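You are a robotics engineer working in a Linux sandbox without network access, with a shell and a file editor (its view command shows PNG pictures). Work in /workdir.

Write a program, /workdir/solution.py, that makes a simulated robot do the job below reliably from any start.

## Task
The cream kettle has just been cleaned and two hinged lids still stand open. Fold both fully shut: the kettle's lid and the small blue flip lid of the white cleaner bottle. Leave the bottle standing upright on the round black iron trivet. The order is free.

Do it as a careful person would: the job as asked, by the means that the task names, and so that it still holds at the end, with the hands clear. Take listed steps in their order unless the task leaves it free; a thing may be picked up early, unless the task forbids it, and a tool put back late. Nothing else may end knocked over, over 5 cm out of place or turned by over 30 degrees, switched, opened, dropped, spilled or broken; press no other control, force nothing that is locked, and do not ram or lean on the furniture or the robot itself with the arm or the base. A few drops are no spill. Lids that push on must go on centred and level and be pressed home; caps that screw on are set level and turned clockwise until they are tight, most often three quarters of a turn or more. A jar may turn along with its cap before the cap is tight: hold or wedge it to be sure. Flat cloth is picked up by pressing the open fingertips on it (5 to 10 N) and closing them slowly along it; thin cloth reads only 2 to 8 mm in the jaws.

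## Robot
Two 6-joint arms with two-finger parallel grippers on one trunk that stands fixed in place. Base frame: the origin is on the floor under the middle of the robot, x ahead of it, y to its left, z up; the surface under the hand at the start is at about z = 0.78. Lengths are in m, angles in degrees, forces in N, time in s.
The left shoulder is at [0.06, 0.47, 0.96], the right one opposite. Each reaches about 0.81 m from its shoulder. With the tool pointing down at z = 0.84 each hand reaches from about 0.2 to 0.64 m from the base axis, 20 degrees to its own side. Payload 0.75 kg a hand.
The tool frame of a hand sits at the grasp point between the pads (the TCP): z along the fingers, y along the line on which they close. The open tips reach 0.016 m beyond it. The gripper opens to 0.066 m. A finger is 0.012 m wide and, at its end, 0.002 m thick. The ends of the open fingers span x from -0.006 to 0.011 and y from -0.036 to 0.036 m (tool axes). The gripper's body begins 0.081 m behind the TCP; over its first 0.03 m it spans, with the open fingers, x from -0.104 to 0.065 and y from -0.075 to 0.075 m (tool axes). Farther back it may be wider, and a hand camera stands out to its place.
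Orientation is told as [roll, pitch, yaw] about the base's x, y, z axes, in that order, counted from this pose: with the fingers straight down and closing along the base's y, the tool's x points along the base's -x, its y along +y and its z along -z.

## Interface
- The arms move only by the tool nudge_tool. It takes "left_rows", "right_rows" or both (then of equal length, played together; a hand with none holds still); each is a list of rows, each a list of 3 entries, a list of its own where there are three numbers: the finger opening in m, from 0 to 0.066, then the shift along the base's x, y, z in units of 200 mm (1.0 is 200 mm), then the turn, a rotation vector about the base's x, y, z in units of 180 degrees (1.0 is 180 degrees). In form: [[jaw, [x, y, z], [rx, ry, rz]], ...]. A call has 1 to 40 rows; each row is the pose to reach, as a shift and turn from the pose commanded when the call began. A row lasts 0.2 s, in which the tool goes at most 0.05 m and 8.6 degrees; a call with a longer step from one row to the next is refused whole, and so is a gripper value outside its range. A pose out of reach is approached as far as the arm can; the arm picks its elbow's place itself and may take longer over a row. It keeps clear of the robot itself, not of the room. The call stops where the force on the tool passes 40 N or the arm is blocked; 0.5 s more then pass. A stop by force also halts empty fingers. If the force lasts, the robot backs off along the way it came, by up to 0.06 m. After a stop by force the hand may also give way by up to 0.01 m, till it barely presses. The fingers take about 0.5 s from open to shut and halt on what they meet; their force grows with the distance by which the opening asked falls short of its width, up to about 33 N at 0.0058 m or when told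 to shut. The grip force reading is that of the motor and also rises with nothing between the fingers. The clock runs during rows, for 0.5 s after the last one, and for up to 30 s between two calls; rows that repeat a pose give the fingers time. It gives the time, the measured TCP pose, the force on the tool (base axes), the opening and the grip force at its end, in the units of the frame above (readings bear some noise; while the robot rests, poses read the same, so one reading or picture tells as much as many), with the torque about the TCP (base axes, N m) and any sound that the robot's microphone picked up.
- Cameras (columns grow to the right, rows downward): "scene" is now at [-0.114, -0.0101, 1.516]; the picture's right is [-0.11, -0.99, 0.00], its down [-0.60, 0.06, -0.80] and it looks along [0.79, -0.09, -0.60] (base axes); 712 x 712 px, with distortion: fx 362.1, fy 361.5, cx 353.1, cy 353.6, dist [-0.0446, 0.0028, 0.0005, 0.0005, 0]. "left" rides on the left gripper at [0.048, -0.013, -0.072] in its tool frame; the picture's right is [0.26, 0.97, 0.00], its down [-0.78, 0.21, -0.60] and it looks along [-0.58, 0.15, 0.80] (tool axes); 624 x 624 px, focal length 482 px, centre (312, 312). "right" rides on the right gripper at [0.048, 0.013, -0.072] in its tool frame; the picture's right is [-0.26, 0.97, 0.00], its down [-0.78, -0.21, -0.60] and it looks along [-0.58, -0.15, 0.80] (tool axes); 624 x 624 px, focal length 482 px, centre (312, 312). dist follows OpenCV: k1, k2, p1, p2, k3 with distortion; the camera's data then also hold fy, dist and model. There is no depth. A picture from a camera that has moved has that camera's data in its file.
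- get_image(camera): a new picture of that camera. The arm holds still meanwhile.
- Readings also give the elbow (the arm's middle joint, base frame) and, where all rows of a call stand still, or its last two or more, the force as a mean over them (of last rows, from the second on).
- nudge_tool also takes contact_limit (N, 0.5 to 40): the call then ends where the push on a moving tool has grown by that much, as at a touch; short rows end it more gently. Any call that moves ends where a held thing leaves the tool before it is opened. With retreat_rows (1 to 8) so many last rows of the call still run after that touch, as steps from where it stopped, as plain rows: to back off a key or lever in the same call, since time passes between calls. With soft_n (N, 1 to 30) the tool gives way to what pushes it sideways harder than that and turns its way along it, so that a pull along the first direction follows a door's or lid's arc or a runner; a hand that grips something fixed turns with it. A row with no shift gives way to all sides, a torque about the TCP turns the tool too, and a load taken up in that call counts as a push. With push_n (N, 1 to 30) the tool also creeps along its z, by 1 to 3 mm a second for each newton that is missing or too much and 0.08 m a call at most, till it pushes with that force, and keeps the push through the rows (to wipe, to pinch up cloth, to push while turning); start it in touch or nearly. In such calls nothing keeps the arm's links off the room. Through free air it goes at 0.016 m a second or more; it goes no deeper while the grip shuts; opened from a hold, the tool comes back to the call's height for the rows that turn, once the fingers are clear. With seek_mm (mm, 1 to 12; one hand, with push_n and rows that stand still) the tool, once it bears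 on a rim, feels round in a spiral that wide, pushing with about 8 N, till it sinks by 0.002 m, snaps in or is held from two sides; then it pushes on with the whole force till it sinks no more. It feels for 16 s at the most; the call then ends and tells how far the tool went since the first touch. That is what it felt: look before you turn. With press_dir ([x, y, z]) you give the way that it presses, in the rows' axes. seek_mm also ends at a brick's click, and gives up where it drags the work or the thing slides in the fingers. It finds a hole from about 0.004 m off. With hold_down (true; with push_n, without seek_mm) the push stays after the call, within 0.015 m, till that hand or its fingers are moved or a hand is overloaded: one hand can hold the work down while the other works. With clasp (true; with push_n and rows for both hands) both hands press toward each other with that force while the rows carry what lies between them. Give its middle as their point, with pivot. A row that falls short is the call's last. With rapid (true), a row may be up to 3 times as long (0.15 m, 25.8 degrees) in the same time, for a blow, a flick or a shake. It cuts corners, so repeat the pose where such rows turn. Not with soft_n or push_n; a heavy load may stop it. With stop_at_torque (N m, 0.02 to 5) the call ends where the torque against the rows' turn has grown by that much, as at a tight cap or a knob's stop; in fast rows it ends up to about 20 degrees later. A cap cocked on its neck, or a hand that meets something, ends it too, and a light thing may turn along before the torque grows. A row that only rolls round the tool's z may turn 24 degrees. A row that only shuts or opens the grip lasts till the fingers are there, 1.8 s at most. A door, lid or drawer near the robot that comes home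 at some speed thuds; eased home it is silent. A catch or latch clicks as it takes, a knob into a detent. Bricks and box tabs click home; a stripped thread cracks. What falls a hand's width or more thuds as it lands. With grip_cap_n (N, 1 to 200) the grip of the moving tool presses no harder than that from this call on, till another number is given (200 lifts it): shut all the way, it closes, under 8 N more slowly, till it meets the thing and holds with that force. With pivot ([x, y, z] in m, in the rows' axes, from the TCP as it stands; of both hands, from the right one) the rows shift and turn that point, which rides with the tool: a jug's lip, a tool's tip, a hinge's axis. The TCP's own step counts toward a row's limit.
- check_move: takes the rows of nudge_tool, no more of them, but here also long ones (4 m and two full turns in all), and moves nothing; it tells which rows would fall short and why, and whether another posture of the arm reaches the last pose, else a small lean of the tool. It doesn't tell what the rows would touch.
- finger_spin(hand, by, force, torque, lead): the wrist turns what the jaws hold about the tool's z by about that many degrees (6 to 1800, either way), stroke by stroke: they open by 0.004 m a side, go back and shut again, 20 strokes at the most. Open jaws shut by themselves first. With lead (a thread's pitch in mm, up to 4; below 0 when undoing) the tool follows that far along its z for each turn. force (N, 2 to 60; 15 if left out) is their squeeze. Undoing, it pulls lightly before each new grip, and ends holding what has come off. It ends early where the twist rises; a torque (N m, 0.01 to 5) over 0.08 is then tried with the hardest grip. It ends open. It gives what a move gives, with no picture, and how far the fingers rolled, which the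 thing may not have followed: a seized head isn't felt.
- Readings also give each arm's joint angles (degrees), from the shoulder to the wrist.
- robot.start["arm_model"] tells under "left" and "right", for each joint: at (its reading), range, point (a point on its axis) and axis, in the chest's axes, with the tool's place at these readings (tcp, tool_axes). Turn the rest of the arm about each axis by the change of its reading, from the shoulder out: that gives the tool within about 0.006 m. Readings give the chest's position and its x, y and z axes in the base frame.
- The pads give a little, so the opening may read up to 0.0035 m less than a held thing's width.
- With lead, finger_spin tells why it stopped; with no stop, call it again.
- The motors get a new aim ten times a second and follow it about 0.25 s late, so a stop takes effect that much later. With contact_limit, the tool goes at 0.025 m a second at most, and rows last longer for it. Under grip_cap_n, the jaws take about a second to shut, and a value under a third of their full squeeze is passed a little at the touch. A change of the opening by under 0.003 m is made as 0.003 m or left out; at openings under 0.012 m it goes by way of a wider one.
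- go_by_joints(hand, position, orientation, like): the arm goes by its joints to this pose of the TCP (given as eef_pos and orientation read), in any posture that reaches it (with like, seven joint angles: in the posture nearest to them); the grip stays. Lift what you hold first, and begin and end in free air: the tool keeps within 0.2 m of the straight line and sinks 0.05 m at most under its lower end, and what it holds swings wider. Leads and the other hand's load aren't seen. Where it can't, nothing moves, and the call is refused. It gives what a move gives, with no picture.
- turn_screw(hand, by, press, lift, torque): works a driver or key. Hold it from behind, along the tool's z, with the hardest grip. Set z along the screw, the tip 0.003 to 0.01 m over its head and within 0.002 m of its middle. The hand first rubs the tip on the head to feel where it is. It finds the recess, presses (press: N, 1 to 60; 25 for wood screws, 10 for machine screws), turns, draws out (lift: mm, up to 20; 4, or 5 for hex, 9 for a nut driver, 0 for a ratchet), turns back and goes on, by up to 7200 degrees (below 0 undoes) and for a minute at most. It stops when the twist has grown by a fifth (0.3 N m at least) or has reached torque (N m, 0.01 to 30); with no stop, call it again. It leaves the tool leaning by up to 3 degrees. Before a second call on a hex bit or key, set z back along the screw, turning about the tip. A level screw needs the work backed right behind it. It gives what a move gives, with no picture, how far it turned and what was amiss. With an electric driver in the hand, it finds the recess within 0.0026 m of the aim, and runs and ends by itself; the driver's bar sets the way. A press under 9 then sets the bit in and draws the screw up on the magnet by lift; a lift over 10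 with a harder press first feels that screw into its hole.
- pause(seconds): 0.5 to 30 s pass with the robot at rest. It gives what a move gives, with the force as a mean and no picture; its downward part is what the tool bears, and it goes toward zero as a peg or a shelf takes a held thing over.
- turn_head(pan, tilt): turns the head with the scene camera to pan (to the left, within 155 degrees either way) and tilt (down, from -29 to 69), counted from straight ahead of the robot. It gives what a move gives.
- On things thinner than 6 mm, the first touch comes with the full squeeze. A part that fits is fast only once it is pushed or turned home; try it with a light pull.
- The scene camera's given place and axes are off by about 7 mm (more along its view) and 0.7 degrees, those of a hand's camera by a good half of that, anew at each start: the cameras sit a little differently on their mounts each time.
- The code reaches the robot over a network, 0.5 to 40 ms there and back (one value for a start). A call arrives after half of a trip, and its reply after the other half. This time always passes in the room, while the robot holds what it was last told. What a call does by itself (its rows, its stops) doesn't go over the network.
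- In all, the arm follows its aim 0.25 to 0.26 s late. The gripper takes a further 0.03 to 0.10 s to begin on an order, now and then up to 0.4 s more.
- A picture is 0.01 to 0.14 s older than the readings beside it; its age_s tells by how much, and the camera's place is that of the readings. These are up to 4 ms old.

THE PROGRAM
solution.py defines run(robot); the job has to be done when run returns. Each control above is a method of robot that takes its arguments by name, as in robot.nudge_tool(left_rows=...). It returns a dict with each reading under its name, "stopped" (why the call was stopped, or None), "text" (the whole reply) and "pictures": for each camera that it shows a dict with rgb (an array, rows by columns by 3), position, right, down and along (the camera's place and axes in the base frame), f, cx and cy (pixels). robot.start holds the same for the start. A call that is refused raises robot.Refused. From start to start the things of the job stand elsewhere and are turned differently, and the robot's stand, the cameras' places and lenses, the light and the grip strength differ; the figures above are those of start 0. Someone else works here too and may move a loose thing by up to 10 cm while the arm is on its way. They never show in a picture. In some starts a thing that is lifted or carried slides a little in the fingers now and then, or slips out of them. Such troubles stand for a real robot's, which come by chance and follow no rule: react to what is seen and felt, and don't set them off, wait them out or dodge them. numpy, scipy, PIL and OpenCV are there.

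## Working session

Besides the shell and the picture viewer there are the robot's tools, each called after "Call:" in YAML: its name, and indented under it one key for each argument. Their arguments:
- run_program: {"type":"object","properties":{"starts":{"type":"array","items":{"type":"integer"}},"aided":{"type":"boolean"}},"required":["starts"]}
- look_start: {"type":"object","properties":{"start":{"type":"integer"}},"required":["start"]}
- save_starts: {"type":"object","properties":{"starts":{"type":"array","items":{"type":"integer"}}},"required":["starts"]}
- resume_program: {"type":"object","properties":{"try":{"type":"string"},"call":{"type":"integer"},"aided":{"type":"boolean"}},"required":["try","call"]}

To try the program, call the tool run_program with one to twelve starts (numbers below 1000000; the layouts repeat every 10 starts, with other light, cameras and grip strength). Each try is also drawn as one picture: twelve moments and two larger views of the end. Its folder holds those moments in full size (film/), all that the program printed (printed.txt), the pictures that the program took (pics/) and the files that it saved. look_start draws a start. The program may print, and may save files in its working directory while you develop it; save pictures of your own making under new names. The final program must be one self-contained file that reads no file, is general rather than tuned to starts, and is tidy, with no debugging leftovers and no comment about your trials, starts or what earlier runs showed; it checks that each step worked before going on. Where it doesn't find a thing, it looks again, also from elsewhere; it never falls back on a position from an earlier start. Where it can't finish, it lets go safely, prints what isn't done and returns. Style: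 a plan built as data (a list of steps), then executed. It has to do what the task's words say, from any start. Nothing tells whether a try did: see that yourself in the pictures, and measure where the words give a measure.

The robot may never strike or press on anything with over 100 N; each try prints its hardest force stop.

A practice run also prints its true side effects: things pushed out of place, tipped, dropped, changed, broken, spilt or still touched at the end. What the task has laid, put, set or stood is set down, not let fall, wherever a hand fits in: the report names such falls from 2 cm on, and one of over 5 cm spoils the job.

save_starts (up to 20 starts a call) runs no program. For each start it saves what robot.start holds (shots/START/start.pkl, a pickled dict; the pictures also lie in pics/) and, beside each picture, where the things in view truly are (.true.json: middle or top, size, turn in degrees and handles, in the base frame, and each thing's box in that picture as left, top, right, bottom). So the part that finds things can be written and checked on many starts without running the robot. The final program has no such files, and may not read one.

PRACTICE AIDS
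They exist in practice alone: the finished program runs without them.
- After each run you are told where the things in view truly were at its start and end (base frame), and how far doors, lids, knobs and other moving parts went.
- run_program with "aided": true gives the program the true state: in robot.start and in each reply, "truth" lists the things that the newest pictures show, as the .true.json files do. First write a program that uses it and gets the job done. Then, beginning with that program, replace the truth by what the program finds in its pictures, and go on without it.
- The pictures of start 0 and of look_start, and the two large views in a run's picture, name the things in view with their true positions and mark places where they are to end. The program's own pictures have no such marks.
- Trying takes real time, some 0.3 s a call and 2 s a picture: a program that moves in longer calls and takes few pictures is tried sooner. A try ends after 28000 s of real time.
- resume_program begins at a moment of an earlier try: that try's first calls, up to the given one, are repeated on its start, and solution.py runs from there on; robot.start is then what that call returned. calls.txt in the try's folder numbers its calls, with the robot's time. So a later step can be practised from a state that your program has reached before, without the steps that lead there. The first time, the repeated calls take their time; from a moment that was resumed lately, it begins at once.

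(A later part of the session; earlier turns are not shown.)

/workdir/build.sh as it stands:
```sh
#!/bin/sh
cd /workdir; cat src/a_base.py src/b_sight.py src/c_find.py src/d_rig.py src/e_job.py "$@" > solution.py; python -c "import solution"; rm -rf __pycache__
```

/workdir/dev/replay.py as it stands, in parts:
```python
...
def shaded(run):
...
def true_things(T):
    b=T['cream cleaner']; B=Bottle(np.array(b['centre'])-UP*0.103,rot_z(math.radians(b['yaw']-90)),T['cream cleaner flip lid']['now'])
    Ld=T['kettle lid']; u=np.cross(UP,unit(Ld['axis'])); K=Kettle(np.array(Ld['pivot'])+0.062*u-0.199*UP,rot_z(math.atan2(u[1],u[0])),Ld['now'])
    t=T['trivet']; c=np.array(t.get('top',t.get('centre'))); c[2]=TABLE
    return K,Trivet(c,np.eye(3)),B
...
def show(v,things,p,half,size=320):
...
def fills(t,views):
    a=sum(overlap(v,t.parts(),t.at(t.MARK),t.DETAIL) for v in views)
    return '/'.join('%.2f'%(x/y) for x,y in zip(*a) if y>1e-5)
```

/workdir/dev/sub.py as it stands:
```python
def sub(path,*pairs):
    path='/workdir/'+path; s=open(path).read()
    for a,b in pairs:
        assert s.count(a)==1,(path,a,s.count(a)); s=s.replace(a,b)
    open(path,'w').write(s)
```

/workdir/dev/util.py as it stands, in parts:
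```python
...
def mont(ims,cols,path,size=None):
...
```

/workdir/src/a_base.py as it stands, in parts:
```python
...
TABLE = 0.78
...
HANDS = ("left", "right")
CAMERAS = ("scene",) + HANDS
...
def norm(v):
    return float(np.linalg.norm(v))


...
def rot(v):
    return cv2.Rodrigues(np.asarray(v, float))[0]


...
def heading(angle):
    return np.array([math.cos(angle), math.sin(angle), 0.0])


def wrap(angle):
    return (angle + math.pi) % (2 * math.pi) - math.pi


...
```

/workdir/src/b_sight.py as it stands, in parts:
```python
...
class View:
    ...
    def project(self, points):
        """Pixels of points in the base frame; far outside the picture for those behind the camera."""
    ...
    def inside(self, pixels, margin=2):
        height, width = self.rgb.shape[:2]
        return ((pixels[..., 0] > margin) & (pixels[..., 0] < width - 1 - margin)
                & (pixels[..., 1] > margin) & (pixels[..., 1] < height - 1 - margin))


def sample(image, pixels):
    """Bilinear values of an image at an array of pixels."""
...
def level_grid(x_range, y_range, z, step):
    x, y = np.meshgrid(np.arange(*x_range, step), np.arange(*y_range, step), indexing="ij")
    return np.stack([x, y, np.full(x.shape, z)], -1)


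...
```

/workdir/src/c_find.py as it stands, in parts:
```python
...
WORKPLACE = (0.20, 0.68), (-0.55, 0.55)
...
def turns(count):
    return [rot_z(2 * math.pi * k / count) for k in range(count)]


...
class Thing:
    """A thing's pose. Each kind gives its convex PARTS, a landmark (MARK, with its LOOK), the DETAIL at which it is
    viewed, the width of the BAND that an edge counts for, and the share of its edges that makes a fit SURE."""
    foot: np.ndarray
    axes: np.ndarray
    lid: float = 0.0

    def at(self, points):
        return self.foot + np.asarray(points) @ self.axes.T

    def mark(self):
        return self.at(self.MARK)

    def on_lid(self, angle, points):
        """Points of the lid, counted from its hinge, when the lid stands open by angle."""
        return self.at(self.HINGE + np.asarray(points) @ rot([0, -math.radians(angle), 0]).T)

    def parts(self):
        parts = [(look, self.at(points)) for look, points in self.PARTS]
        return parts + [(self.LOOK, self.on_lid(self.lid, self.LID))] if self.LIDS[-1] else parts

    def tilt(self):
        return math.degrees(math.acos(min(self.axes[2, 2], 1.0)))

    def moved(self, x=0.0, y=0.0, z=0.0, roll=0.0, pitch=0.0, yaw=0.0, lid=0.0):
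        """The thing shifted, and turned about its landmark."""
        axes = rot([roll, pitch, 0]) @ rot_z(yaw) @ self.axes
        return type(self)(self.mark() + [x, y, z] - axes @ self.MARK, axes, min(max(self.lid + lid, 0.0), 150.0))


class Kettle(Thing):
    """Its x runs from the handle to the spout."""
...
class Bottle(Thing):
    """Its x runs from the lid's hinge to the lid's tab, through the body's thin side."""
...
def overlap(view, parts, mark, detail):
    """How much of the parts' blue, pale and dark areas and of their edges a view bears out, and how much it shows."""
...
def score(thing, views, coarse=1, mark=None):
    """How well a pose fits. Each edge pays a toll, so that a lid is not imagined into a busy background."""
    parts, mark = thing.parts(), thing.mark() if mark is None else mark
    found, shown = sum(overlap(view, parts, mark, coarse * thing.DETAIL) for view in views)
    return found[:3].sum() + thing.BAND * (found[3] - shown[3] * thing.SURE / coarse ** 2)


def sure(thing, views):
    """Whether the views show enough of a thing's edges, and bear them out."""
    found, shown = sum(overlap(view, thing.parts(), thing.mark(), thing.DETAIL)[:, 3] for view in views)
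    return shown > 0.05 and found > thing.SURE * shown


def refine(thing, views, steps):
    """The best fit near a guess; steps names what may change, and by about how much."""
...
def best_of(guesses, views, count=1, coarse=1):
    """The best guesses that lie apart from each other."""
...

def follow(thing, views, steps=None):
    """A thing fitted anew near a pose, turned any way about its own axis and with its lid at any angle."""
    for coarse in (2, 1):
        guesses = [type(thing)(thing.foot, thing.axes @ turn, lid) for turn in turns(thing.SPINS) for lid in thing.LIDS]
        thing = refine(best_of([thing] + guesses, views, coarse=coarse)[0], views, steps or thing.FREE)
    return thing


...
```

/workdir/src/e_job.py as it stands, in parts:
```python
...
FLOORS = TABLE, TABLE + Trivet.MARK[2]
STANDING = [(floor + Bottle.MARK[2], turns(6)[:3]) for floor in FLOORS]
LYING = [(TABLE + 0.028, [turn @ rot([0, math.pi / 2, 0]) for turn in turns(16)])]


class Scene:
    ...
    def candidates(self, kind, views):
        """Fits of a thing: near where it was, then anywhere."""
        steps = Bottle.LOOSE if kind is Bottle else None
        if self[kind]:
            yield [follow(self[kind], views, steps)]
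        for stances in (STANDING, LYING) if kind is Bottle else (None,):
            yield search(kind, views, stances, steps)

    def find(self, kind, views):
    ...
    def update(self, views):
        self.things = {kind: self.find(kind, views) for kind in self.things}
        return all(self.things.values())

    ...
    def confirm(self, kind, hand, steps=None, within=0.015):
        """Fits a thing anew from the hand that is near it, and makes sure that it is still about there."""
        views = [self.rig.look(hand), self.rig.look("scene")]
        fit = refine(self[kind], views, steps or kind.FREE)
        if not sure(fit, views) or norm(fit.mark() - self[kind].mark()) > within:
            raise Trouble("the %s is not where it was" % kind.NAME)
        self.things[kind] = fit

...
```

```bash
cd /workdir/dev; cat > t22.py <<'E'
# confirm pairs: true pose vs displaced beliefs
import sys,time
exec(open('replay.py').read())
rng=np.random.default_rng(0)
def stat(t,V):
    a=sum(overlap(v,t.parts(),t.mark(),t.DETAIL) for v in V)
    return a[0,3]/max(a[1,3],1e-9), a[0,:3].sum()/max(a[1,:3].sum(),1e-9), (a[0,:3]@t.LOOK[:3])/max(a[1,:3]@t.LOOK[:3],1e-9)
for run in sys.argv[1:]:
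    L,V,arms=shaded(run)
    for a,b in zip(V,V[1:]):
        if a.camera in HANDS and b.camera=='scene' and b.call==a.call+1 and a.call>20:
            K,T,B=true_things(b.truth)
            t=min((K,B),key=lambda t:norm(t.mark()-a.position))
            f=refine(t,[a,b],t.FREE); o='%s %d %s true %.0fmm %.2f %.2f %.2f |'%(run,a.call,t.NAME,norm(f.mark()-t.mark())*1e3,*stat(f,[a,b]))
            for d in (0.012,0.025,0.04,0.06,0.1):
                u=heading(rng.uniform(0,6.3))*d
                g=f.moved(x=u[0],y=u[1],yaw=rng.normal()*0.2); h=refine(g,[a,b],t.FREE)
                o+=' mv%.0f er%.0f %.2f %.2f %.2f |'%(norm(h.mark()-g.mark())*1e3,norm(h.mark()-f.mark())*1e3,*stat(h,[a,b]))
            print(o,flush=True)
E
(python t22.py 012_start28 012_start29 012_start33 > /tmp/a.txt &  python t22.py 012_start30 012_start36 011_start21 012_start27 > /tmp/b.txt; wait); cat /tmp/a.txt /tmp/b.txt | cut -c5-
```

```text
start28 errors [-0.3 -0.5  0.7  2.9 -1.5  0.4] [-1.2  2.7 -4.1] [-0.9 -0.3  0.6  1.3  1.3  1.9] [ 1.9  1.5 -2.3]
start28 22 kettle true 5mm 0.43 0.41 0.68 | mv12 er0 0.43 0.41 0.69 | mv25 er0 0.43 0.41 0.68 | mv40 er1 0.43 0.41 0.68 | mv43 er28 0.16 0.31 0.66 | mv103 er159 0.05 0.09 -0.83 |
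start28 26 kettle true 4mm 0.50 0.24 0.70 | mv12 er0 0.50 0.24 0.70 | mv25 er0 0.50 0.24 0.70 | mv40 er0 0.50 0.24 0.70 | mv60 er0 0.50 0.24 0.70 | mv7 er106 0.06 0.35 -0.45 |
start28 36 bottle true 5mm 0.43 0.59 0.60 | mv10 er2 0.42 0.58 0.57 | mv25 er1 0.43 0.59 0.60 | mv41 er1 0.35 0.45 0.35 | mv14 er49 0.22 0.02 -0.91 | mv27 er106 0.02 -0.38 -0.94 |
start28 42 bottle true 5mm 0.53 0.42 0.00 | mv12 er0 0.53 0.42 0.00 | mv12 er22 0.07 0.34 0.00 | mv40 er0 0.53 0.42 0.00 | mv12 er57 0.26 0.10 -0.55 | mv11 er108 0.36 0.25 0.00 |
start28 53 bottle true 6mm 0.50 0.67 0.77 | mv13 er1 0.50 0.67 0.78 | mv26 er1 0.38 0.70 0.77 | mv41 er1 0.47 0.67 0.77 | mv4 er63 0.03 -0.57 -0.94 | mv14 er89 0.13 -0.44 -0.95 |
start28 56 bottle true 5mm 0.46 0.63 0.76 | mv12 er0 0.46 0.63 0.76 | mv25 er0 0.46 0.64 0.76 | mv40 er0 0.46 0.64 0.76 | mv20 er78 0.24 -0.56 -0.88 | mv4 er101 0.01 -0.55 -0.95 |
start28 71 bottle true 6mm 0.51 0.61 0.78 | mv12 er0 0.51 0.61 0.78 | mv25 er0 0.50 0.61 0.78 | mv40 er0 0.50 0.61 0.78 | mv16 er75 0.13 -0.64 -0.94 | mv15 er113 0.17 -0.70 -0.97 |
start28 74 bottle true 5mm 0.42 0.55 0.74 | mv12 er0 0.43 0.54 0.74 | mv25 er0 0.43 0.54 0.74 | mv40 er0 0.42 0.53 0.70 | mv61 er1 0.36 0.53 0.74 | mv8 er106 0.07 0.08 -0.95 |
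start28 82 bottle true 6mm 0.49 0.60 0.77 | mv12 er0 0.49 0.60 0.77 | mv25 er1 0.49 0.59 0.77 | mv40 er0 0.50 0.59 0.77 | mv67 er31 0.09 0.09 -0.09 | mv20 er90 0.16 -0.54 -0.95 |
start28 85 bottle true 5mm 0.43 0.54 0.77 | mv12 er0 0.43 0.54 0.77 | mv25 er0 0.44 0.54 0.76 | mv40 er0 0.43 0.54 0.76 | mv39 er61 0.04 0.18 -0.08 | mv34 er113 0.04 0.15 0.00 |
start28 93 bottle true 6mm 0.50 0.61 0.77 | mv12 er0 0.50 0.60 0.77 | mv25 er0 0.50 0.61 0.77 | mv40 er0 0.50 0.60 0.77 | mv3 er59 0.02 -0.64 -0.84 | mv20 er86 0.12 -0.42 -0.93 |
start28 96 bottle true 6mm 0.44 0.57 0.77 | mv12 er0 0.44 0.57 0.77 | mv25 er1 0.44 0.56 0.76 | mv40 er0 0.44 0.56 0.77 | mv4 er59 0.11 -0.07 -0.83 | mv8 er104 0.06 -0.11 -0.98 |
start28 104 bottle true 5mm 0.50 0.61 0.78 | mv12 er0 0.50 0.61 0.78 | mv26 er1 0.50 0.61 0.78 | mv40 er1 0.38 0.62 0.78 | mv8 er63 0.08 -0.29 -0.95 | mv26 er89 0.14 -0.53 -0.95 |
start28 107 bottle true 5mm 0.43 0.56 0.77 | mv12 er1 0.43 0.56 0.77 | mv25 er0 0.43 0.56 0.77 | mv40 er0 0.30 0.56 0.77 | mv55 er111 0.03 -0.03 -0.98 | mv33 er132 0.10 0.08 -0.96 |
start28 115 bottle true 6mm 0.51 0.61 0.78 | mv12 er0 0.51 0.61 0.77 | mv25 er0 0.51 0.61 0.77 | mv41 er1 0.51 0.61 0.77 | mv60 er0 0.50 0.61 0.77 | mv10 er103 0.00 -0.62 -0.88 |
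start28 118 bottle true 5mm 0.43 0.57 0.77 | mv12 er0 0.43 0.57 0.77 | mv26 er1 0.44 0.56 0.77 | mv40 er0 0.43 0.57 0.77 | mv7 er62 0.08 0.02 -0.64 | mv64 er145 0.04 0.20 0.00 |
start28 126 bottle true 6mm 0.50 0.61 0.78 | mv12 er0 0.50 0.61 0.78 | mv25 er0 0.50 0.61 0.77 | mv33 er52 0.12 -0.38 -0.95 | mv11 er63 0.06 -0.59 -0.94 | mv37 er115 0.05 0.00 -0.78 |
start28 129 bottle true 5mm 0.41 0.56 0.74 | mv12 er0 0.42 0.56 0.74 | mv25 er0 0.41 0.56 0.75 | mv40 er0 0.41 0.56 0.75 | mv181 er211 0.11 -0.22 0.00 | mv14 er113 0.06 0.29 0.00 |
start29 errors [ 0.3  0.7 -1.3  0.1  0.2  6.8] [ 1.7 -5.3 -6.5] [ 0.3  1.2 -1.2 -3.3  1.9  2.2] [-0.3 -0.2  0.7]
start29 22 kettle true 1mm 0.54 0.49 0.69 | mv12 er0 0.54 0.49 0.69 | mv25 er0 0.54 0.49 0.69 | mv40 er0 0.54 0.49 0.69 | mv60 er2 0.53 0.48 0.67 | mv86 er31 0.13 0.33 0.54 |
start29 27 kettle true 2mm 0.57 0.41 0.71 | mv11 er1 0.57 0.41 0.71 | mv25 er0 0.57 0.41 0.71 | mv40 er0 0.57 0.41 0.71 | mv60 er0 0.57 0.41 0.71 | mv93 er158 0.13 0.23 0.68 |
start29 37 bottle true 6mm 0.60 0.63 0.71 | mv12 er0 0.60 0.62 0.70 | mv25 er1 0.47 0.51 0.45 | mv40 er0 0.47 0.51 0.45 | mv60 er0 0.60 0.63 0.70 | mv17 er113 -0.03 -0.74 -0.95 |
start29 44 bottle true 5mm 0.64 0.38 0.00 | mv12 er0 0.65 0.38 0.00 | mv14 er24 0.35 0.50 0.00 | mv21 er31 0.25 0.55 0.00 | mv2 er58 -0.02 0.15 0.00 | mv3 er103 0.29 -0.00 0.00 |
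start29 55 bottle true 5mm 0.56 0.71 0.79 | mv12 er0 0.56 0.71 0.79 | mv24 er1 0.41 0.71 0.79 | mv40 er1 0.55 0.71 0.79 | mv5 er64 0.19 -0.72 -0.95 | mv31 er128 -0.03 -0.35 0.00 |
start29 58 bottle true 4mm 0.52 0.68 0.80 | mv12 er0 0.52 0.68 0.79 | mv25 er0 0.53 0.68 0.80 | mv39 er1 0.51 0.70 0.81 | mv71 er75 -0.03 0.11 -0.42 | mv46 er99 0.02 -0.37 0.00 |
start29 67 bottle true 5mm 0.56 0.69 0.86 | mv12 er0 0.56 0.69 0.87 | mv24 er1 0.52 0.71 0.92 | mv39 er1 0.49 0.66 0.84 | mv36 er70 0.10 -0.24 0.00 | mv101 er1 0.44 0.63 0.82 |
start29 70 bottle true 6mm 0.57 0.41 0.85 | mv11 er3 0.51 0.44 0.91 | mv25 er0 0.57 0.41 0.85 | mv40 er3 0.50 0.44 0.90 | mv14 er58 0.06 -0.10 -0.97 | mv17 er105 -0.03 -0.32 0.00 |
start33 errors [ 1.2  0.3 -0.3 -2.2 -1.6  4.2] [-1.1  1.4  3.6] [-0.6  0.2 -0.3  0.6  0.4 -1. ] [-1.  -0.8 -1. ]
start33 22 kettle true 4mm 0.52 0.50 0.68 | mv12 er0 0.52 0.50 0.68 | mv25 er0 0.52 0.50 0.67 | mv39 er2 0.51 0.50 0.66 | mv62 er2 0.51 0.49 0.66 | mv17 er103 0.04 -0.04 -0.51 |
start33 26 kettle true 5mm 0.58 0.44 0.72 | mv12 er0 0.58 0.44 0.72 | mv25 er0 0.58 0.44 0.72 | mv2 er39 0.19 0.24 0.70 | mv60 er0 0.58 0.44 0.72 | mv108 er168 0.15 0.20 0.50 |
start33 36 bottle true 5mm 0.56 0.80 0.75 | mv12 er0 0.56 0.80 0.75 | mv18 er7 0.37 0.73 0.63 | mv18 er32 0.14 0.38 -0.03 | mv85 er45 0.14 -0.05 -0.90 | mv504 er510 0.54 -0.48 0.00 |
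start33 43 bottle true 4mm 0.74 0.79 0.00 | mv12 er0 0.74 0.78 0.00 | mv25 er0 0.74 0.78 0.00 | mv3 er37 0.26 0.42 0.00 | mv14 er57 -0.04 0.41 0.00 | mv100 er2 0.71 0.77 0.00 |
start33 54 bottle true 4mm 0.60 0.81 0.82 | mv12 er0 0.59 0.81 0.82 | mv25 er0 0.59 0.81 0.82 | mv40 er0 0.60 0.81 0.82 | mv60 er1 0.60 0.81 0.81 | mv47 er135 0.04 0.04 -0.95 |
start33 57 bottle true 4mm 0.57 0.79 0.79 | mv12 er0 0.57 0.79 0.79 | mv25 er0 0.57 0.79 0.78 | mv39 er1 0.54 0.77 0.75 | mv34 er92 0.06 -0.42 0.00 | mv70 er115 0.05 -0.65 -0.95 |
start33 66 bottle true 1mm 0.63 0.77 0.74 | mv12 er0 0.63 0.77 0.75 | mv26 er1 0.61 0.75 0.73 | mv40 er0 0.63 0.77 0.74 | mv60 er1 0.54 0.83 0.90 | mv6 er99 0.08 -0.67 -0.93 |
start33 69 bottle true 3mm 0.69 0.48 0.70 | mv12 er1 0.69 0.47 0.68 | mv25 er0 0.69 0.48 0.70 | mv8 er42 0.06 0.29 0.46 | mv14 er74 0.08 -0.35 0.00 | mv11 er109 0.02 -0.45 -0.85 |
start30 errors [-0.7 -0.5  0.6  2.4 -1.5 -1. ] [-4.2  2.1 -1.4] [-1.6 -0.6  0.6  4.3 -0.8  1.2] [ 5.3 -4.3  0.4]
start30 22 kettle true 2mm 0.48 0.62 0.63 | mv13 er1 0.48 0.61 0.62 | mv25 er0 0.48 0.62 0.62 | mv41 er1 0.48 0.61 0.62 | mv60 er1 0.48 0.62 0.62 | mv69 er48 0.07 0.30 0.33 |
start30 28 kettle true 3mm 0.58 0.66 0.70 | mv12 er1 0.57 0.66 0.69 | mv26 er1 0.57 0.66 0.69 | mv40 er0 0.57 0.66 0.69 | mv60 er0 0.58 0.66 0.69 | mv18 er118 0.07 0.24 -0.64 |
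start30 38 bottle true 2mm 0.54 0.69 0.63 | mv12 er0 0.54 0.69 0.64 | mv25 er0 0.42 0.39 0.25 | mv40 er1 0.54 0.69 0.64 | mv20 er60 0.21 -0.19 -0.98 | mv57 er148 0.06 -0.43 -0.99 |
start30 42 bottle true 2mm 0.65 0.73 0.00 | mv12 er0 0.65 0.73 0.00 | mv4 er22 0.18 0.48 0.00 | mv40 er0 0.65 0.73 0.00 | mv63 er3 0.63 0.72 0.00 | mv11 er95 0.09 0.48 0.00 |
start30 53 bottle true 4mm 0.60 0.71 0.67 | mv12 er0 0.60 0.71 0.67 | mv25 er0 0.60 0.71 0.67 | mv40 er0 0.60 0.71 0.67 | mv4 er59 0.12 -0.67 -0.94 | mv10 er106 0.04 -0.42 -0.95 |
start30 56 bottle true 5mm 0.57 0.79 0.75 | mv12 er0 0.57 0.78 0.75 | mv25 er0 0.57 0.79 0.75 | mv40 er0 0.57 0.79 0.75 | mv5 er56 0.24 -0.53 -0.93 | mv18 er114 0.01 -0.52 -0.96 |
start30 65 bottle true 3mm 0.47 0.67 0.62 | mv13 er2 0.48 0.69 0.64 | mv26 er1 0.46 0.66 0.60 | mv44 er4 0.36 0.68 0.65 | mv5 er56 0.22 -0.35 -0.97 | mv105 er5 0.26 0.60 0.62 |
start30 68 bottle true 8mm 0.73 0.71 0.85 | mv12 er0 0.74 0.71 0.84 | mv25 er0 0.73 0.71 0.85 | mv2 er39 0.24 -0.15 -0.53 | mv11 er54 0.32 -0.55 -0.58 | mv1 er100 0.29 -0.33 0.00 |
start36 errors [-1.  -0.5  0.9  3.5 -0.8 -1.3] [-2.9  0.2  7.1] [-0.7 -0.7  0.7  2.  -0.3  2.9] [-4.1  1.6 -3.4]
start36 24 kettle true 2mm 0.58 0.39 0.76 | mv12 er1 0.58 0.39 0.76 | mv25 er1 0.58 0.39 0.76 | mv40 er0 0.58 0.39 0.76 | mv17 er43 0.12 0.12 0.42 | mv71 er132 0.13 0.04 -0.24 |
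start36 31 kettle true 1mm 0.64 0.19 0.64 | mv12 er0 0.64 0.19 0.64 | mv25 er0 0.64 0.19 0.64 | mv39 er1 0.64 0.19 0.64 | mv135 er134 0.07 0.76 -0.97 | mv3 er97 0.15 0.01 0.07 |
start36 41 bottle true 3mm 0.62 0.67 0.75 | mv12 er0 0.62 0.67 0.76 | mv25 er0 0.62 0.67 0.76 | mv40 er0 0.62 0.67 0.76 | mv5 er60 0.12 -0.67 -0.92 | mv64 er91 0.13 -0.27 -0.97 |
start36 46 bottle true 2mm 0.74 0.47 0.00 | mv3 er13 0.34 0.15 0.00 | mv25 er0 0.74 0.48 0.00 | mv35 er7 0.48 0.31 0.00 | mv60 er2 0.71 0.45 0.00 | mv13 er107 0.00 0.00 0.00 |
start36 57 bottle true 3mm 0.50 0.66 0.70 | mv12 er0 0.50 0.66 0.70 | mv25 er0 0.50 0.66 0.70 | mv40 er0 0.50 0.66 0.70 | mv54 er109 0.07 -0.13 -0.97 | mv36 er83 0.13 -0.57 -0.92 |
start36 60 bottle true 3mm 0.53 0.63 0.69 | mv12 er0 0.53 0.63 0.71 | mv25 er0 0.52 0.65 0.74 | mv40 er0 0.52 0.64 0.72 | mv40 er61 0.21 0.04 -0.96 | mv4 er96 0.07 0.05 -0.94 |
start36 69 bottle true 4mm 0.37 0.62 0.69 | mv10 er4 0.30 0.61 0.71 | mv27 er9 0.36 0.54 0.66 | mv4 er37 0.23 -0.17 -0.90 | mv67 er9 0.37 0.56 0.69 | mv100 er0 0.37 0.62 0.69 |
start36 72 bottle true 2mm 0.70 0.62 0.87 | mv12 er1 0.71 0.62 0.88 | mv25 er1 0.71 0.62 0.87 | mv8 er48 0.11 -0.39 -0.95 | mv5 er56 0.18 0.27 -0.97 | mv44 er118 0.18 -0.40 0.00 |
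start21 22 kettle true 7mm 0.55 0.63 0.76 | mv12 er0 0.55 0.63 0.76 | mv25 er2 0.55 0.63 0.74 | mv40 er0 0.56 0.63 0.76 | mv61 er2 0.30 0.45 0.51 | mv18 er107 0.10 0.17 0.50 |
start21 35 bottle true 2mm 0.65 0.74 0.75 | mv12 er0 0.65 0.74 0.75 | mv25 er0 0.65 0.74 0.75 | mv40 er0 0.65 0.74 0.75 | mv7 er54 0.11 -0.52 -0.99 | mv15 er85 0.11 -0.29 -0.97 |
start21 48 bottle true 2mm 0.56 0.74 0.72 | mv12 er0 0.56 0.74 0.72 | mv24 er1 0.39 0.74 0.73 | mv40 er0 0.56 0.74 0.72 | mv60 er0 0.56 0.74 0.73 | mv311 er307 0.00 0.00 0.00 |
start21 51 bottle true 3mm 0.51 0.70 0.66 | mv11 er1 0.50 0.69 0.66 | mv26 er1 0.39 0.69 0.66 | mv39 er1 0.50 0.69 0.66 | mv59 er1 0.50 0.69 0.66 | mv45 er105 0.13 0.31 0.49 |
start21 63 bottle true 5mm 0.57 0.73 0.80 | mv12 er0 0.57 0.73 0.79 | mv25 er1 0.57 0.72 0.78 | mv41 er2 0.49 0.72 0.82 | mv3 er63 -0.06 0.50 0.00 | mv26 er86 0.11 -0.24 0.00 |
start21 66 bottle true 3mm 0.66 0.61 0.75 | mv14 er3 0.61 0.59 0.73 | mv27 er2 0.62 0.61 0.76 | mv3 er40 0.09 0.44 0.58 | mv63 er3 0.57 0.58 0.73 | mv103 er4 0.48 0.57 0.71 |
start27 errors [-1.1 -0.1  0.1  1.1  1.6 -0.7] [-1.7  1.   8.3] [ 1.2  0.1 -0.1 -1.2 -1.7  0.5] [-4.2 -3.6  7.2]
start27 24 kettle true 8mm 0.58 0.44 0.76 | mv13 er1 0.58 0.44 0.76 | mv25 er1 0.59 0.44 0.76 | mv40 er1 0.58 0.44 0.77 | mv60 er0 0.58 0.44 0.76 | mv8 er94 0.12 0.06 0.41 |
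start27 31 kettle true 8mm 0.67 0.24 0.66 | mv12 er0 0.67 0.24 0.66 | mv25 er0 0.67 0.24 0.66 | mv40 er0 0.67 0.24 0.66 | mv128 er149 0.11 0.68 -0.96 | mv129 er162 0.09 0.57 -0.75 |
start27 41 bottle true 6mm 0.57 0.71 0.70 | mv12 er0 0.57 0.71 0.70 | mv25 er0 0.57 0.71 0.70 | mv40 er0 0.57 0.71 0.69 | mv51 er12 0.11 0.20 0.03 | mv22 er98 0.09 -0.20 -0.99 |
start27 46 bottle true 6mm 0.61 0.56 0.00 | mv12 er0 0.61 0.56 0.00 | mv25 er0 0.61 0.56 0.00 | mv2 er38 0.06 0.16 0.00 | mv23 er46 0.26 0.70 0.00 | mv3 er97 -0.02 -0.32 0.00 |
start27 57 bottle true 6mm 0.57 0.77 0.81 | mv12 er0 0.57 0.77 0.81 | mv25 er0 0.57 0.77 0.81 | mv40 er0 0.57 0.77 0.81 | mv108 er149 0.15 -0.44 -0.99 | mv9 er91 0.07 -0.52 -0.81 |
start27 60 bottle true 5mm 0.57 0.74 0.81 | mv12 er0 0.57 0.74 0.82 | mv24 er1 0.55 0.75 0.83 | mv40 er0 0.57 0.74 0.82 | mv32 er86 0.22 0.14 -0.98 | mv6 er104 0.00 0.01 -0.94 |
start27 69 bottle true 4mm 0.57 0.71 0.76 | mv12 er0 0.57 0.71 0.76 | mv26 er2 0.54 0.69 0.73 | mv35 er7 0.46 0.73 0.74 | mv61 er2 0.42 0.67 0.74 | mv11 er89 0.13 -0.39 0.00 |
start27 72 bottle true 6mm 0.64 0.60 0.77 | mv12 er0 0.64 0.60 0.77 | mv26 er1 0.64 0.61 0.78 | mv41 er1 0.64 0.60 0.78 | mv5 er65 0.01 0.20 0.21 | mv9 er105 -0.01 -0.41 0.00 |
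```

```bash
cd /workdir; cp -r src /tmp/src_012; python - <<'E'
exec(open('dev/sub.py').read())
sub('src/c_find.py',
('''def sure(thing, views):
    """Whether the views show enough of a thing's edges, and bear them out."""
    found, shown = sum(overlap(view, thing.parts(), thing.mark(), thing.DETAIL)[:, 3] for view in views)
    return shown > 0.05 and found > thing.SURE * shown
''','''def sure(thing, views, demand=1.0):
    """Whether the views show enough of a thing's edges, and bear them out."""
    found, shown = sum(overlap(view, thing.parts(), thing.mark(), thing.DETAIL)[:, 3] for view in views)
    return shown > 0.05 and found > demand * thing.SURE * shown
'''))
E
cd dev; cat > t23.py <<'E'
# review triples: fresh search only
import sys,time,copy
exec(open('replay.py').read())
exec(open('/workdir/src/d_rig.py').read()); exec(open('/workdir/src/e_job.py').read())
rng=np.random.default_rng(0)
def ratio(t,V):
    a=sum(overlap(v,t.parts(),t.mark(),t.DETAIL)[:,3] for v in V); return a[0]/max(a[1],1e-9)
def cp(V):
    W=[copy.copy(v) for v in V]
    for v in W: v.maps=[m.copy() for m in v.maps]
    return W
for run in sys.argv[1:]:
    L,V,arms=shaded(run); n=0
    for a,b,c in zip(V,V[1:],V[2:]):
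        if (a.camera,b.camera,c.camera)==CAMERAS and c.call==a.call+2 and n<4:
            n+=1; tr=dict(zip((Kettle,Trivet,Bottle),true_things(c.truth)))
            s=Scene.__new__(Scene); s.things={Kettle:None,Bottle:None,Trivet:None}; W=cp([a,b,c]); t0=time.time(); s.update(W)
            o='%s %d'%(run,a.call)
            for k in s.things:
                f=s[k]; t=tr[k]
                if f is None: o+=' | %s NONE'%k.NAME; continue
                dy=math.degrees(wrap(math.atan2(f.axes[1,0],f.axes[0,0])-math.atan2(t.axes[1,0],t.axes[0,0])))
                if k is Bottle and t.lid<5: dy=(dy+90)%180-90
                bad=norm(f.mark()-t.mark())>0.015 or abs(dy)>12 or abs(f.lid-t.lid)>12 or f.tilt()>1
                o+=' | %s %.0fmm y%+.0f l%.0f t%.0f %.2f%s'%(k.NAME[0],1e3*norm(f.mark()-t.mark()),dy,f.lid,f.tilt(),ratio(f,[a,b,c]),' BAD' if bad else '')
            print(o,'%.1fs'%(time.time()-t0),flush=True)
E
(python t23.py 012_start28 012_start29 012_start33 012_start32 011_start22 011_start23 011_start24 > /tmp/a.txt &  python t23.py 012_start30 012_start36 011_start21 012_start27 012_start34 011_start25 011_start26 > /tmp/b.txt; wait); cat /tmp/a.txt /tmp/b.txt | grep -v errors | cut -c10-
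```

```text
28 4 | k 5mm y-2 l82 t0 0.48 | b 6mm y-0 l122 t0 0.49 | t 6mm y+0 l0 t0 0.35 5.7s
28 32 | kettle NONE | b 5mm y-0 l122 t0 0.49 | t 11mm y+0 l0 t0 0.34 5.3s
28 49 | kettle NONE | b 5mm y+3 l0 t0 0.50 | t 11mm y+0 l0 t0 0.35 5.3s
28 67 | kettle NONE | b 6mm y+4 l0 t0 0.49 | t 5mm y+0 l0 t0 0.33 5.2s
29 4 | k 2mm y-0 l82 t0 0.58 | b 5mm y+2 l119 t0 0.52 | t 1mm y+0 l0 t0 0.37 5.9s
29 33 | k 3mm y-0 l0 t0 0.54 | b 5mm y+0 l120 t0 0.51 | t 1mm y+0 l0 t0 0.37 5.4s
29 51 | k 2mm y-0 l0 t0 0.55 | b 5mm y+0 l0 t0 0.51 | t 1mm y+0 l0 t0 0.38 5.0s
29 82 | k 3mm y-1 l0 t0 0.53 | b 4mm y+6 l0 t0 0.50 | t 1mm y+0 l0 t0 0.29 5.3s
33 4 | k 5mm y-1 l82 t0 0.56 | b 3mm y+1 l120 t0 0.56 | t 2mm y+0 l0 t0 0.35 5.4s
33 32 | k 4mm y-1 l0 t0 0.54 | b 3mm y+2 l120 t0 0.56 | t 2mm y+0 l0 t0 0.37 5.7s
33 50 | k 5mm y-1 l0 t0 0.54 | b 4mm y+6 l0 t0 0.55 | t 2mm y+0 l0 t0 0.37 6.0s
33 80 | k 5mm y-1 l0 t0 0.54 | b 4mm y-1 l0 t0 0.55 | t 8mm y+0 l0 t0 0.24 5.9s
32 4 | k 5mm y-1 l82 t0 0.59 | b 5mm y-3 l121 t0 0.53 | t 3mm y+0 l0 t0 0.40 6.8s
32 35 | k 4mm y-1 l0 t0 0.56 | b 5mm y-2 l122 t0 0.52 | t 3mm y+0 l0 t0 0.40 7.9s
32 50 | k 4mm y-1 l0 t0 0.56 | b 5mm y-1 l0 t0 0.51 | t 3mm y+0 l0 t0 0.41 5.9s
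32 81 | k 4mm y-1 l0 t0 0.56 | b 5mm y-2 l0 t0 0.58 | t 1mm y+0 l0 t0 0.32 5.4s
22 4 | k 6mm y-2 l82 t0 0.56 | b 6mm y-5 l122 t0 0.52 | t 2mm y+0 l0 t0 0.38 6.1s
22 32 | k 5mm y-1 l0 t0 0.54 | b 5mm y-4 l121 t0 0.52 | t 0mm y+0 l0 t0 0.38 6.1s
22 45 | k 5mm y-1 l0 t0 0.54 | b 4mm y-4 l0 t0 0.49 | t 2mm y+0 l0 t0 0.39 5.5s
22 63 | k 5mm y-1 l0 t0 0.55 | b 4mm y-2 l0 t0 0.49 | t 2mm y+0 l0 t0 0.38 5.8s
23 4 | k 6mm y-1 l82 t0 0.59 | b 3mm y-0 l121 t0 0.58 | t 3mm y+0 l0 t0 0.36 5.2s
23 30 | k 5mm y-1 l0 t0 0.58 | b 3mm y-1 l120 t0 0.58 | t 3mm y+0 l0 t0 0.37 5.8s
23 43 | k 5mm y-1 l0 t0 0.58 | b 3mm y-0 l121 t0 0.58 | t 2mm y+0 l0 t0 0.37 5.0s
23 56 | k 5mm y-1 l0 t0 0.59 | b 3mm y-2 l0 t0 0.57 | t 3mm y+0 l0 t0 0.37 5.4s
24 4 | k 4mm y-1 l82 t0 0.56 | b 2mm y+1 l120 t0 0.56 | t 2mm y+0 l0 t0 0.40 4.5s
24 32 | k 4mm y-1 l0 t0 0.51 | b 3mm y+1 l120 t0 0.55 | t 2mm y+0 l0 t0 0.40 5.4s
24 44 | k 4mm y-1 l0 t0 0.52 | b 2mm y-0 l0 t0 0.56 | t 2mm y+0 l0 t0 0.41 5.1s
24 74 | k 4mm y-1 l0 t0 0.51 | b 4mm y+6 l0 t0 0.56 | t 2mm y+0 l0 t0 0.29 5.1s
30 4 | k 3mm y-1 l82 t0 0.58 | b 2mm y-1 l123 t0 0.57 | t 1mm y+0 l0 t0 0.37 5.0s
30 34 | k 3mm y-1 l0 t0 0.53 | b 2mm y-1 l123 t0 0.57 | t 1mm y+0 l0 t0 0.37 4.9s
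30 49 | k 3mm y-1 l0 t0 0.54 | b 2mm y-2 l0 t0 0.54 | t 1mm y+0 l0 t0 0.37 4.5s
30 80 | k 3mm y-2 l0 t0 0.52 | b 2mm y-3 l0 t0 0.61 | t 2mm y+0 l0 t0 0.26 4.4s
36 4 | k 2mm y-2 l82 t0 0.59 | b 3mm y+0 l120 t0 0.57 | t 4mm y+0 l0 t0 0.34 5.1s
36 37 | k 2mm y-2 l0 t0 0.57 | b 4mm y-1 l119 t0 0.58 | t 5mm y+0 l0 t0 0.35 5.2s
36 53 | k 2mm y-2 l0 t0 0.57 | b 3mm y+0 l0 t0 0.55 | t 4mm y+0 l0 t0 0.35 5.2s
36 84 | k 2mm y-2 l0 t0 0.57 | b 3mm y+2 l0 t0 0.61 | t 4mm y+0 l0 t0 0.26 5.1s
21 4 | k 5mm y-1 l82 t0 0.62 | b 3mm y-0 l120 t0 0.59 | t 2mm y+0 l0 t0 0.41 4.8s
21 31 | k 4mm y-1 l0 t0 0.62 | b 3mm y-0 l119 t0 0.58 | t 2mm y+0 l0 t0 0.40 4.4s
21 44 | k 4mm y-1 l0 t0 0.63 | b 3mm y-4 l0 t0 0.61 | t 2mm y+0 l0 t0 0.39 4.3s
21 76 | k 4mm y-1 l0 t0 0.61 | b 3mm y-2 l0 t0 0.61 | t 3mm y+0 l0 t0 0.28 4.3s
27 4 | k 6mm y-1 l82 t0 0.60 | b 6mm y+1 l121 t0 0.56 | t 8mm y+0 l0 t0 0.39 6.2s
27 37 | k 6mm y-1 l0 t0 0.58 | b 6mm y+1 l121 t0 0.56 | t 8mm y+0 l0 t0 0.40 6.4s
27 53 | k 6mm y-1 l0 t0 0.58 | b 6mm y+3 l0 t0 0.56 | t 8mm y+0 l0 t0 0.38 8.2s
27 84 | k 6mm y-1 l0 t0 0.58 | b 5mm y+4 l0 t0 0.63 | t 8mm y+0 l0 t0 0.27 6.8s
34 4 | k 6mm y-2 l82 t0 0.58 | b 3mm y+1 l119 t0 0.54 | t 3mm y+0 l0 t0 0.35 4.1s
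34 35 | k 6mm y-2 l0 t0 0.58 | b 3mm y+0 l118 t0 0.54 | t 1mm y+0 l0 t0 0.36 4.7s
34 50 | k 6mm y-1 l0 t0 0.58 | b 3mm y-0 l0 t0 0.52 | t 3mm y+0 l0 t0 0.38 4.6s
34 79 | k 6mm y-2 l0 t0 0.58 | b 4mm y+1 l0 t0 0.62 | t 2mm y+0 l0 t0 0.32 4.7s
25 4 | k 10mm y-1 l82 t0 0.53 | b 12mm y-1 l120 t0 0.56 | t 14mm y+0 l0 t0 0.36 5.0s
25 29 | k 11mm y-1 l0 t0 0.52 | b 12mm y-1 l120 t0 0.56 | t 14mm y+0 l0 t0 0.37 5.1s
25 44 | k 11mm y-1 l0 t0 0.52 | b 11mm y+1 l0 t0 0.58 | t 14mm y+0 l0 t0 0.36 5.0s
25 73 | k 11mm y-1 l0 t0 0.52 | b 11mm y+1 l0 t0 0.52 | t 13mm y+0 l0 t0 0.28 5.9s
26 4 | k 1mm y-2 l82 t0 0.57 | b 3mm y+1 l120 t0 0.55 | t 6mm y+0 l0 t0 0.32 6.3s
26 32 | k 1mm y-2 l0 t0 0.54 | b 3mm y-0 l119 t0 0.56 | t 9mm y+0 l0 t0 0.30 5.6s
26 48 | k 0mm y-2 l0 t0 0.53 | b 3mm y-0 l119 t0 0.56 | t 5mm y+0 l0 t0 0.32 5.9s
26 63 | k 0mm y-1 l0 t0 0.54 | b 3mm y-0 l119 t0 0.56 | t 4mm y+0 l0 t0 0.32 5.6s
```

```bash
cd /workdir; python - <<'E'
exec(open('dev/sub.py').read())
s=open('src/c_find.py').read()
i=s.index('def follow(')
s=s[:i]+'''def follow(thing, views):
    """A thing fitted anew near a pose, turned any way about its own axis and with its lid at any angle."""
    for coarse, steps in ((2, thing.FREE), (1, thing.LOOSE or thing.FREE)):
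        guesses = [type(thing)(thing.foot, thing.axes @ turn, lid) for turn in turns(thing.SPINS) for lid in thing.LIDS]
        thing = refine(best_of([thing] + guesses, views, coarse=coarse)[0], views, steps)
    return thing


def anywhere(kind):
    """Guesses of a large thing all over the workplace."""
    return [kind(spot, np.eye(3)) for spot in level_grid(*WORKPLACE, TABLE, 0.02).reshape(-1, 3)]


def by_cap(views, height, stances):
    """Guesses of the bottle with its cap at a height, wherever the views on balance show blue there."""
    grid = level_grid(*WORKPLACE, height, 0.006).reshape(-1, 3)
    votes = np.zeros(len(grid))
    for view in views:
        pixels = view.project(grid)
        votes += sample(np.float32(view.maps[1][..., 0]), pixels / 2) * view.inside(pixels)
    spots = [grid[index] for index in np.argsort(-votes)[:400] if votes[index] > 0.2 * max(votes.max(), 1)]
    return [Bottle(spot - axes @ Bottle.MARK, axes) for spot in spots for axes in stances]


def search(guesses, views):
    """The best fits that come of some rough guesses."""
    near = [refine(guess, views, dict(x=0.008, y=0.008)) for guess in best_of(guesses, views, 4, coarse=3)]
    return [follow(guess, views) for guess in best_of(near, views, 2, coarse=2)]
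'''
open('src/c_find.py','w').write(s)
sub('src/c_find.py',
('''    lid: float = 0.0

    def at(self''','''    lid: float = 0.0
    LOOSE = None

    def at(self'''))
sub('src/e_job.py',
('''STANDING = [(floor + Bottle.MARK[2], turns(6)[:3]) for floor in FLOORS]
LYING = [(TABLE + 0.028, [turn @ rot([0, math.pi / 2, 0]) for turn in turns(16)])]
''','''STANDING = turns(6)[:3]
LYING = [turn @ rot([0, math.pi / 2, 0]) for turn in turns(16)]
'''),
('''        """Fits of a thing: near where it was, then anywhere."""
        steps = Bottle.LOOSE if kind is Bottle else None
        if self[kind]:
            yield [follow(self[kind], views, steps)]
        for stances in (STANDING, LYING) if kind is Bottle else (None,):
            yield search(kind, views, stances, steps)
''','''        """Fits of a thing where it was or standing anywhere; for the bottle then also lying."""
        known = search([self[kind]], views) if self[kind] else []
        if kind is not Bottle:
            yield known + search(anywhere(kind), views)
            return
        yield known + search([guess for floor in FLOORS
                              for guess in by_cap(views, floor + Bottle.MARK[2], STANDING)], views)
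        yield search(by_cap(views, TABLE + 0.028, LYING), views)
'''),
('if not sure(fit, views) or norm(fit','if not sure(fit, views, 0.8) or norm(fit'))
E
cd dev; (python t23.py 012_start28 012_start29 012_start33 012_start32 011_start22 011_start23 011_start24 > /tmp/a.txt &  python t23.py 012_start30 012_start36 011_start21 012_start27 012_start34 011_start25 011_start26 > /tmp/b.txt; wait); cat /tmp/a.txt /tmp/b.txt | grep -v errors | cut -c10- | awk 'NR<=8 || /BAD|NONE/'; wc -l /tmp/a.txt /tmp/b.txt
```

```text
28 4 | k 5mm y-2 l82 t0 0.48 | b 6mm y-0 l122 t0 0.49 | t 5mm y+0 l0 t0 0.35 8.4s
28 32 | kettle NONE | b 5mm y-0 l122 t0 0.49 | t 11mm y+0 l0 t0 0.34 8.5s
28 49 | kettle NONE | b 5mm y+3 l0 t0 0.50 | t 11mm y+0 l0 t0 0.35 8.4s
28 67 | kettle NONE | b 6mm y+3 l0 t0 0.49 | t 6mm y+0 l0 t0 0.33 7.8s
29 4 | k 2mm y-0 l82 t0 0.58 | b 5mm y+2 l120 t0 0.52 | t 1mm y+0 l0 t0 0.37 7.4s
29 33 | k 3mm y-1 l0 t0 0.54 | b 5mm y+0 l120 t0 0.51 | t 1mm y+0 l0 t0 0.37 7.4s
29 51 | k 3mm y-1 l0 t0 0.55 | b 5mm y+1 l0 t0 0.51 | t 1mm y+0 l0 t0 0.38 7.5s
29 82 | k 3mm y-1 l0 t0 0.53 | b 4mm y+3 l0 t0 0.51 | t 1mm y+0 l0 t0 0.29 7.6s
  28 /tmp/a.txt
  28 /tmp/b.txt
  56 total
```

```bash
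cd /workdir/dev; cat > t24.py <<'E'
import sys,time,copy
exec(open('replay.py').read())
L,V,arms=shaded('012_start28')
W=[v for v in V if v.call in(32,33,34)]
K,T,B=true_things(W[-1].truth)
f=refine(K,W,K.FREE)
print('true',f.foot,[score(f,W,c) for c in (1,2,3)],fills(f,W),[fills(f,[v]) for v in W])
g0=Kettle(f.foot,np.eye(3)); print('yaw0',[score(g0,W,c) for c in (1,2,3)])
G=best_of(anywhere(Kettle),W,8,coarse=3)
near=[refine(g,W,dict(x=.008,y=.008)) for g in G]
for g,n in zip(G,near): print(g.foot,score(g,W,3),n.foot,score(n,W,2),fills(n,W))
mont([show(v,[f],f.at([0,0,.1]),0.25,500) for v in W]+[cv2.resize(np.uint8(v.maps[0][...,:3].astype(int)+100),(500,500)) for v in W],3,'/workdir/m0.png')
E
python t24.py
```

```text
true [0.5189 0.2253 0.78  ] [np.float64(0.024361760411221386), np.float64(0.07378747996264637), np.float64(0.05982053419568548)] -0.03/0.20/0.46 ['-0.04/0.27/0.40', '0.43/0.63/0.59', '-0.37/-0.04/0.44']
yaw0 [np.float64(-0.04199204543701297), np.float64(0.019519689223080103), np.float64(0.017633138402228236)]
[0.48 0.45 0.78] 0.029829974536745615 [0.4843 0.4503 0.78  ] 0.027464125437666295 0.73/-0.49/0.08
[0.52 0.45 0.78] 0.023393580830112608 [0.4823 0.4509 0.78  ] 0.02813808095102904 0.73/-0.49/0.07
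[0.44 0.45 0.78] 0.023364362602603984 [0.437  0.4566 0.78  ] 0.021809321784419276 0.79/-0.55/0.06
[0.46 0.41 0.78] 0.020271488525243044 [0.4566 0.4075 0.78  ] 0.012183299774748612 0.82/-0.59/0.05
[0.56 0.43 0.78] 0.018198887545154113 [0.5588 0.4235 0.78  ] 0.009442551854154357 0.59/-0.47/0.04
[0.52 0.21 0.78] 0.016687023583702394 [0.5191 0.2244 0.78  ] 0.020271650571817984 -0.08/-0.30/0.27
[0.48 0.49 0.78] 0.01578720649191576 [0.4826 0.4503 0.78  ] 0.028426580787278687 0.73/-0.50/0.08
[ 0.6  -0.11  0.78] 0.013060381862456649 [ 0.6092 -0.1066  0.78  ] -0.008760594785465762 -0.05/0.02/0.05
```

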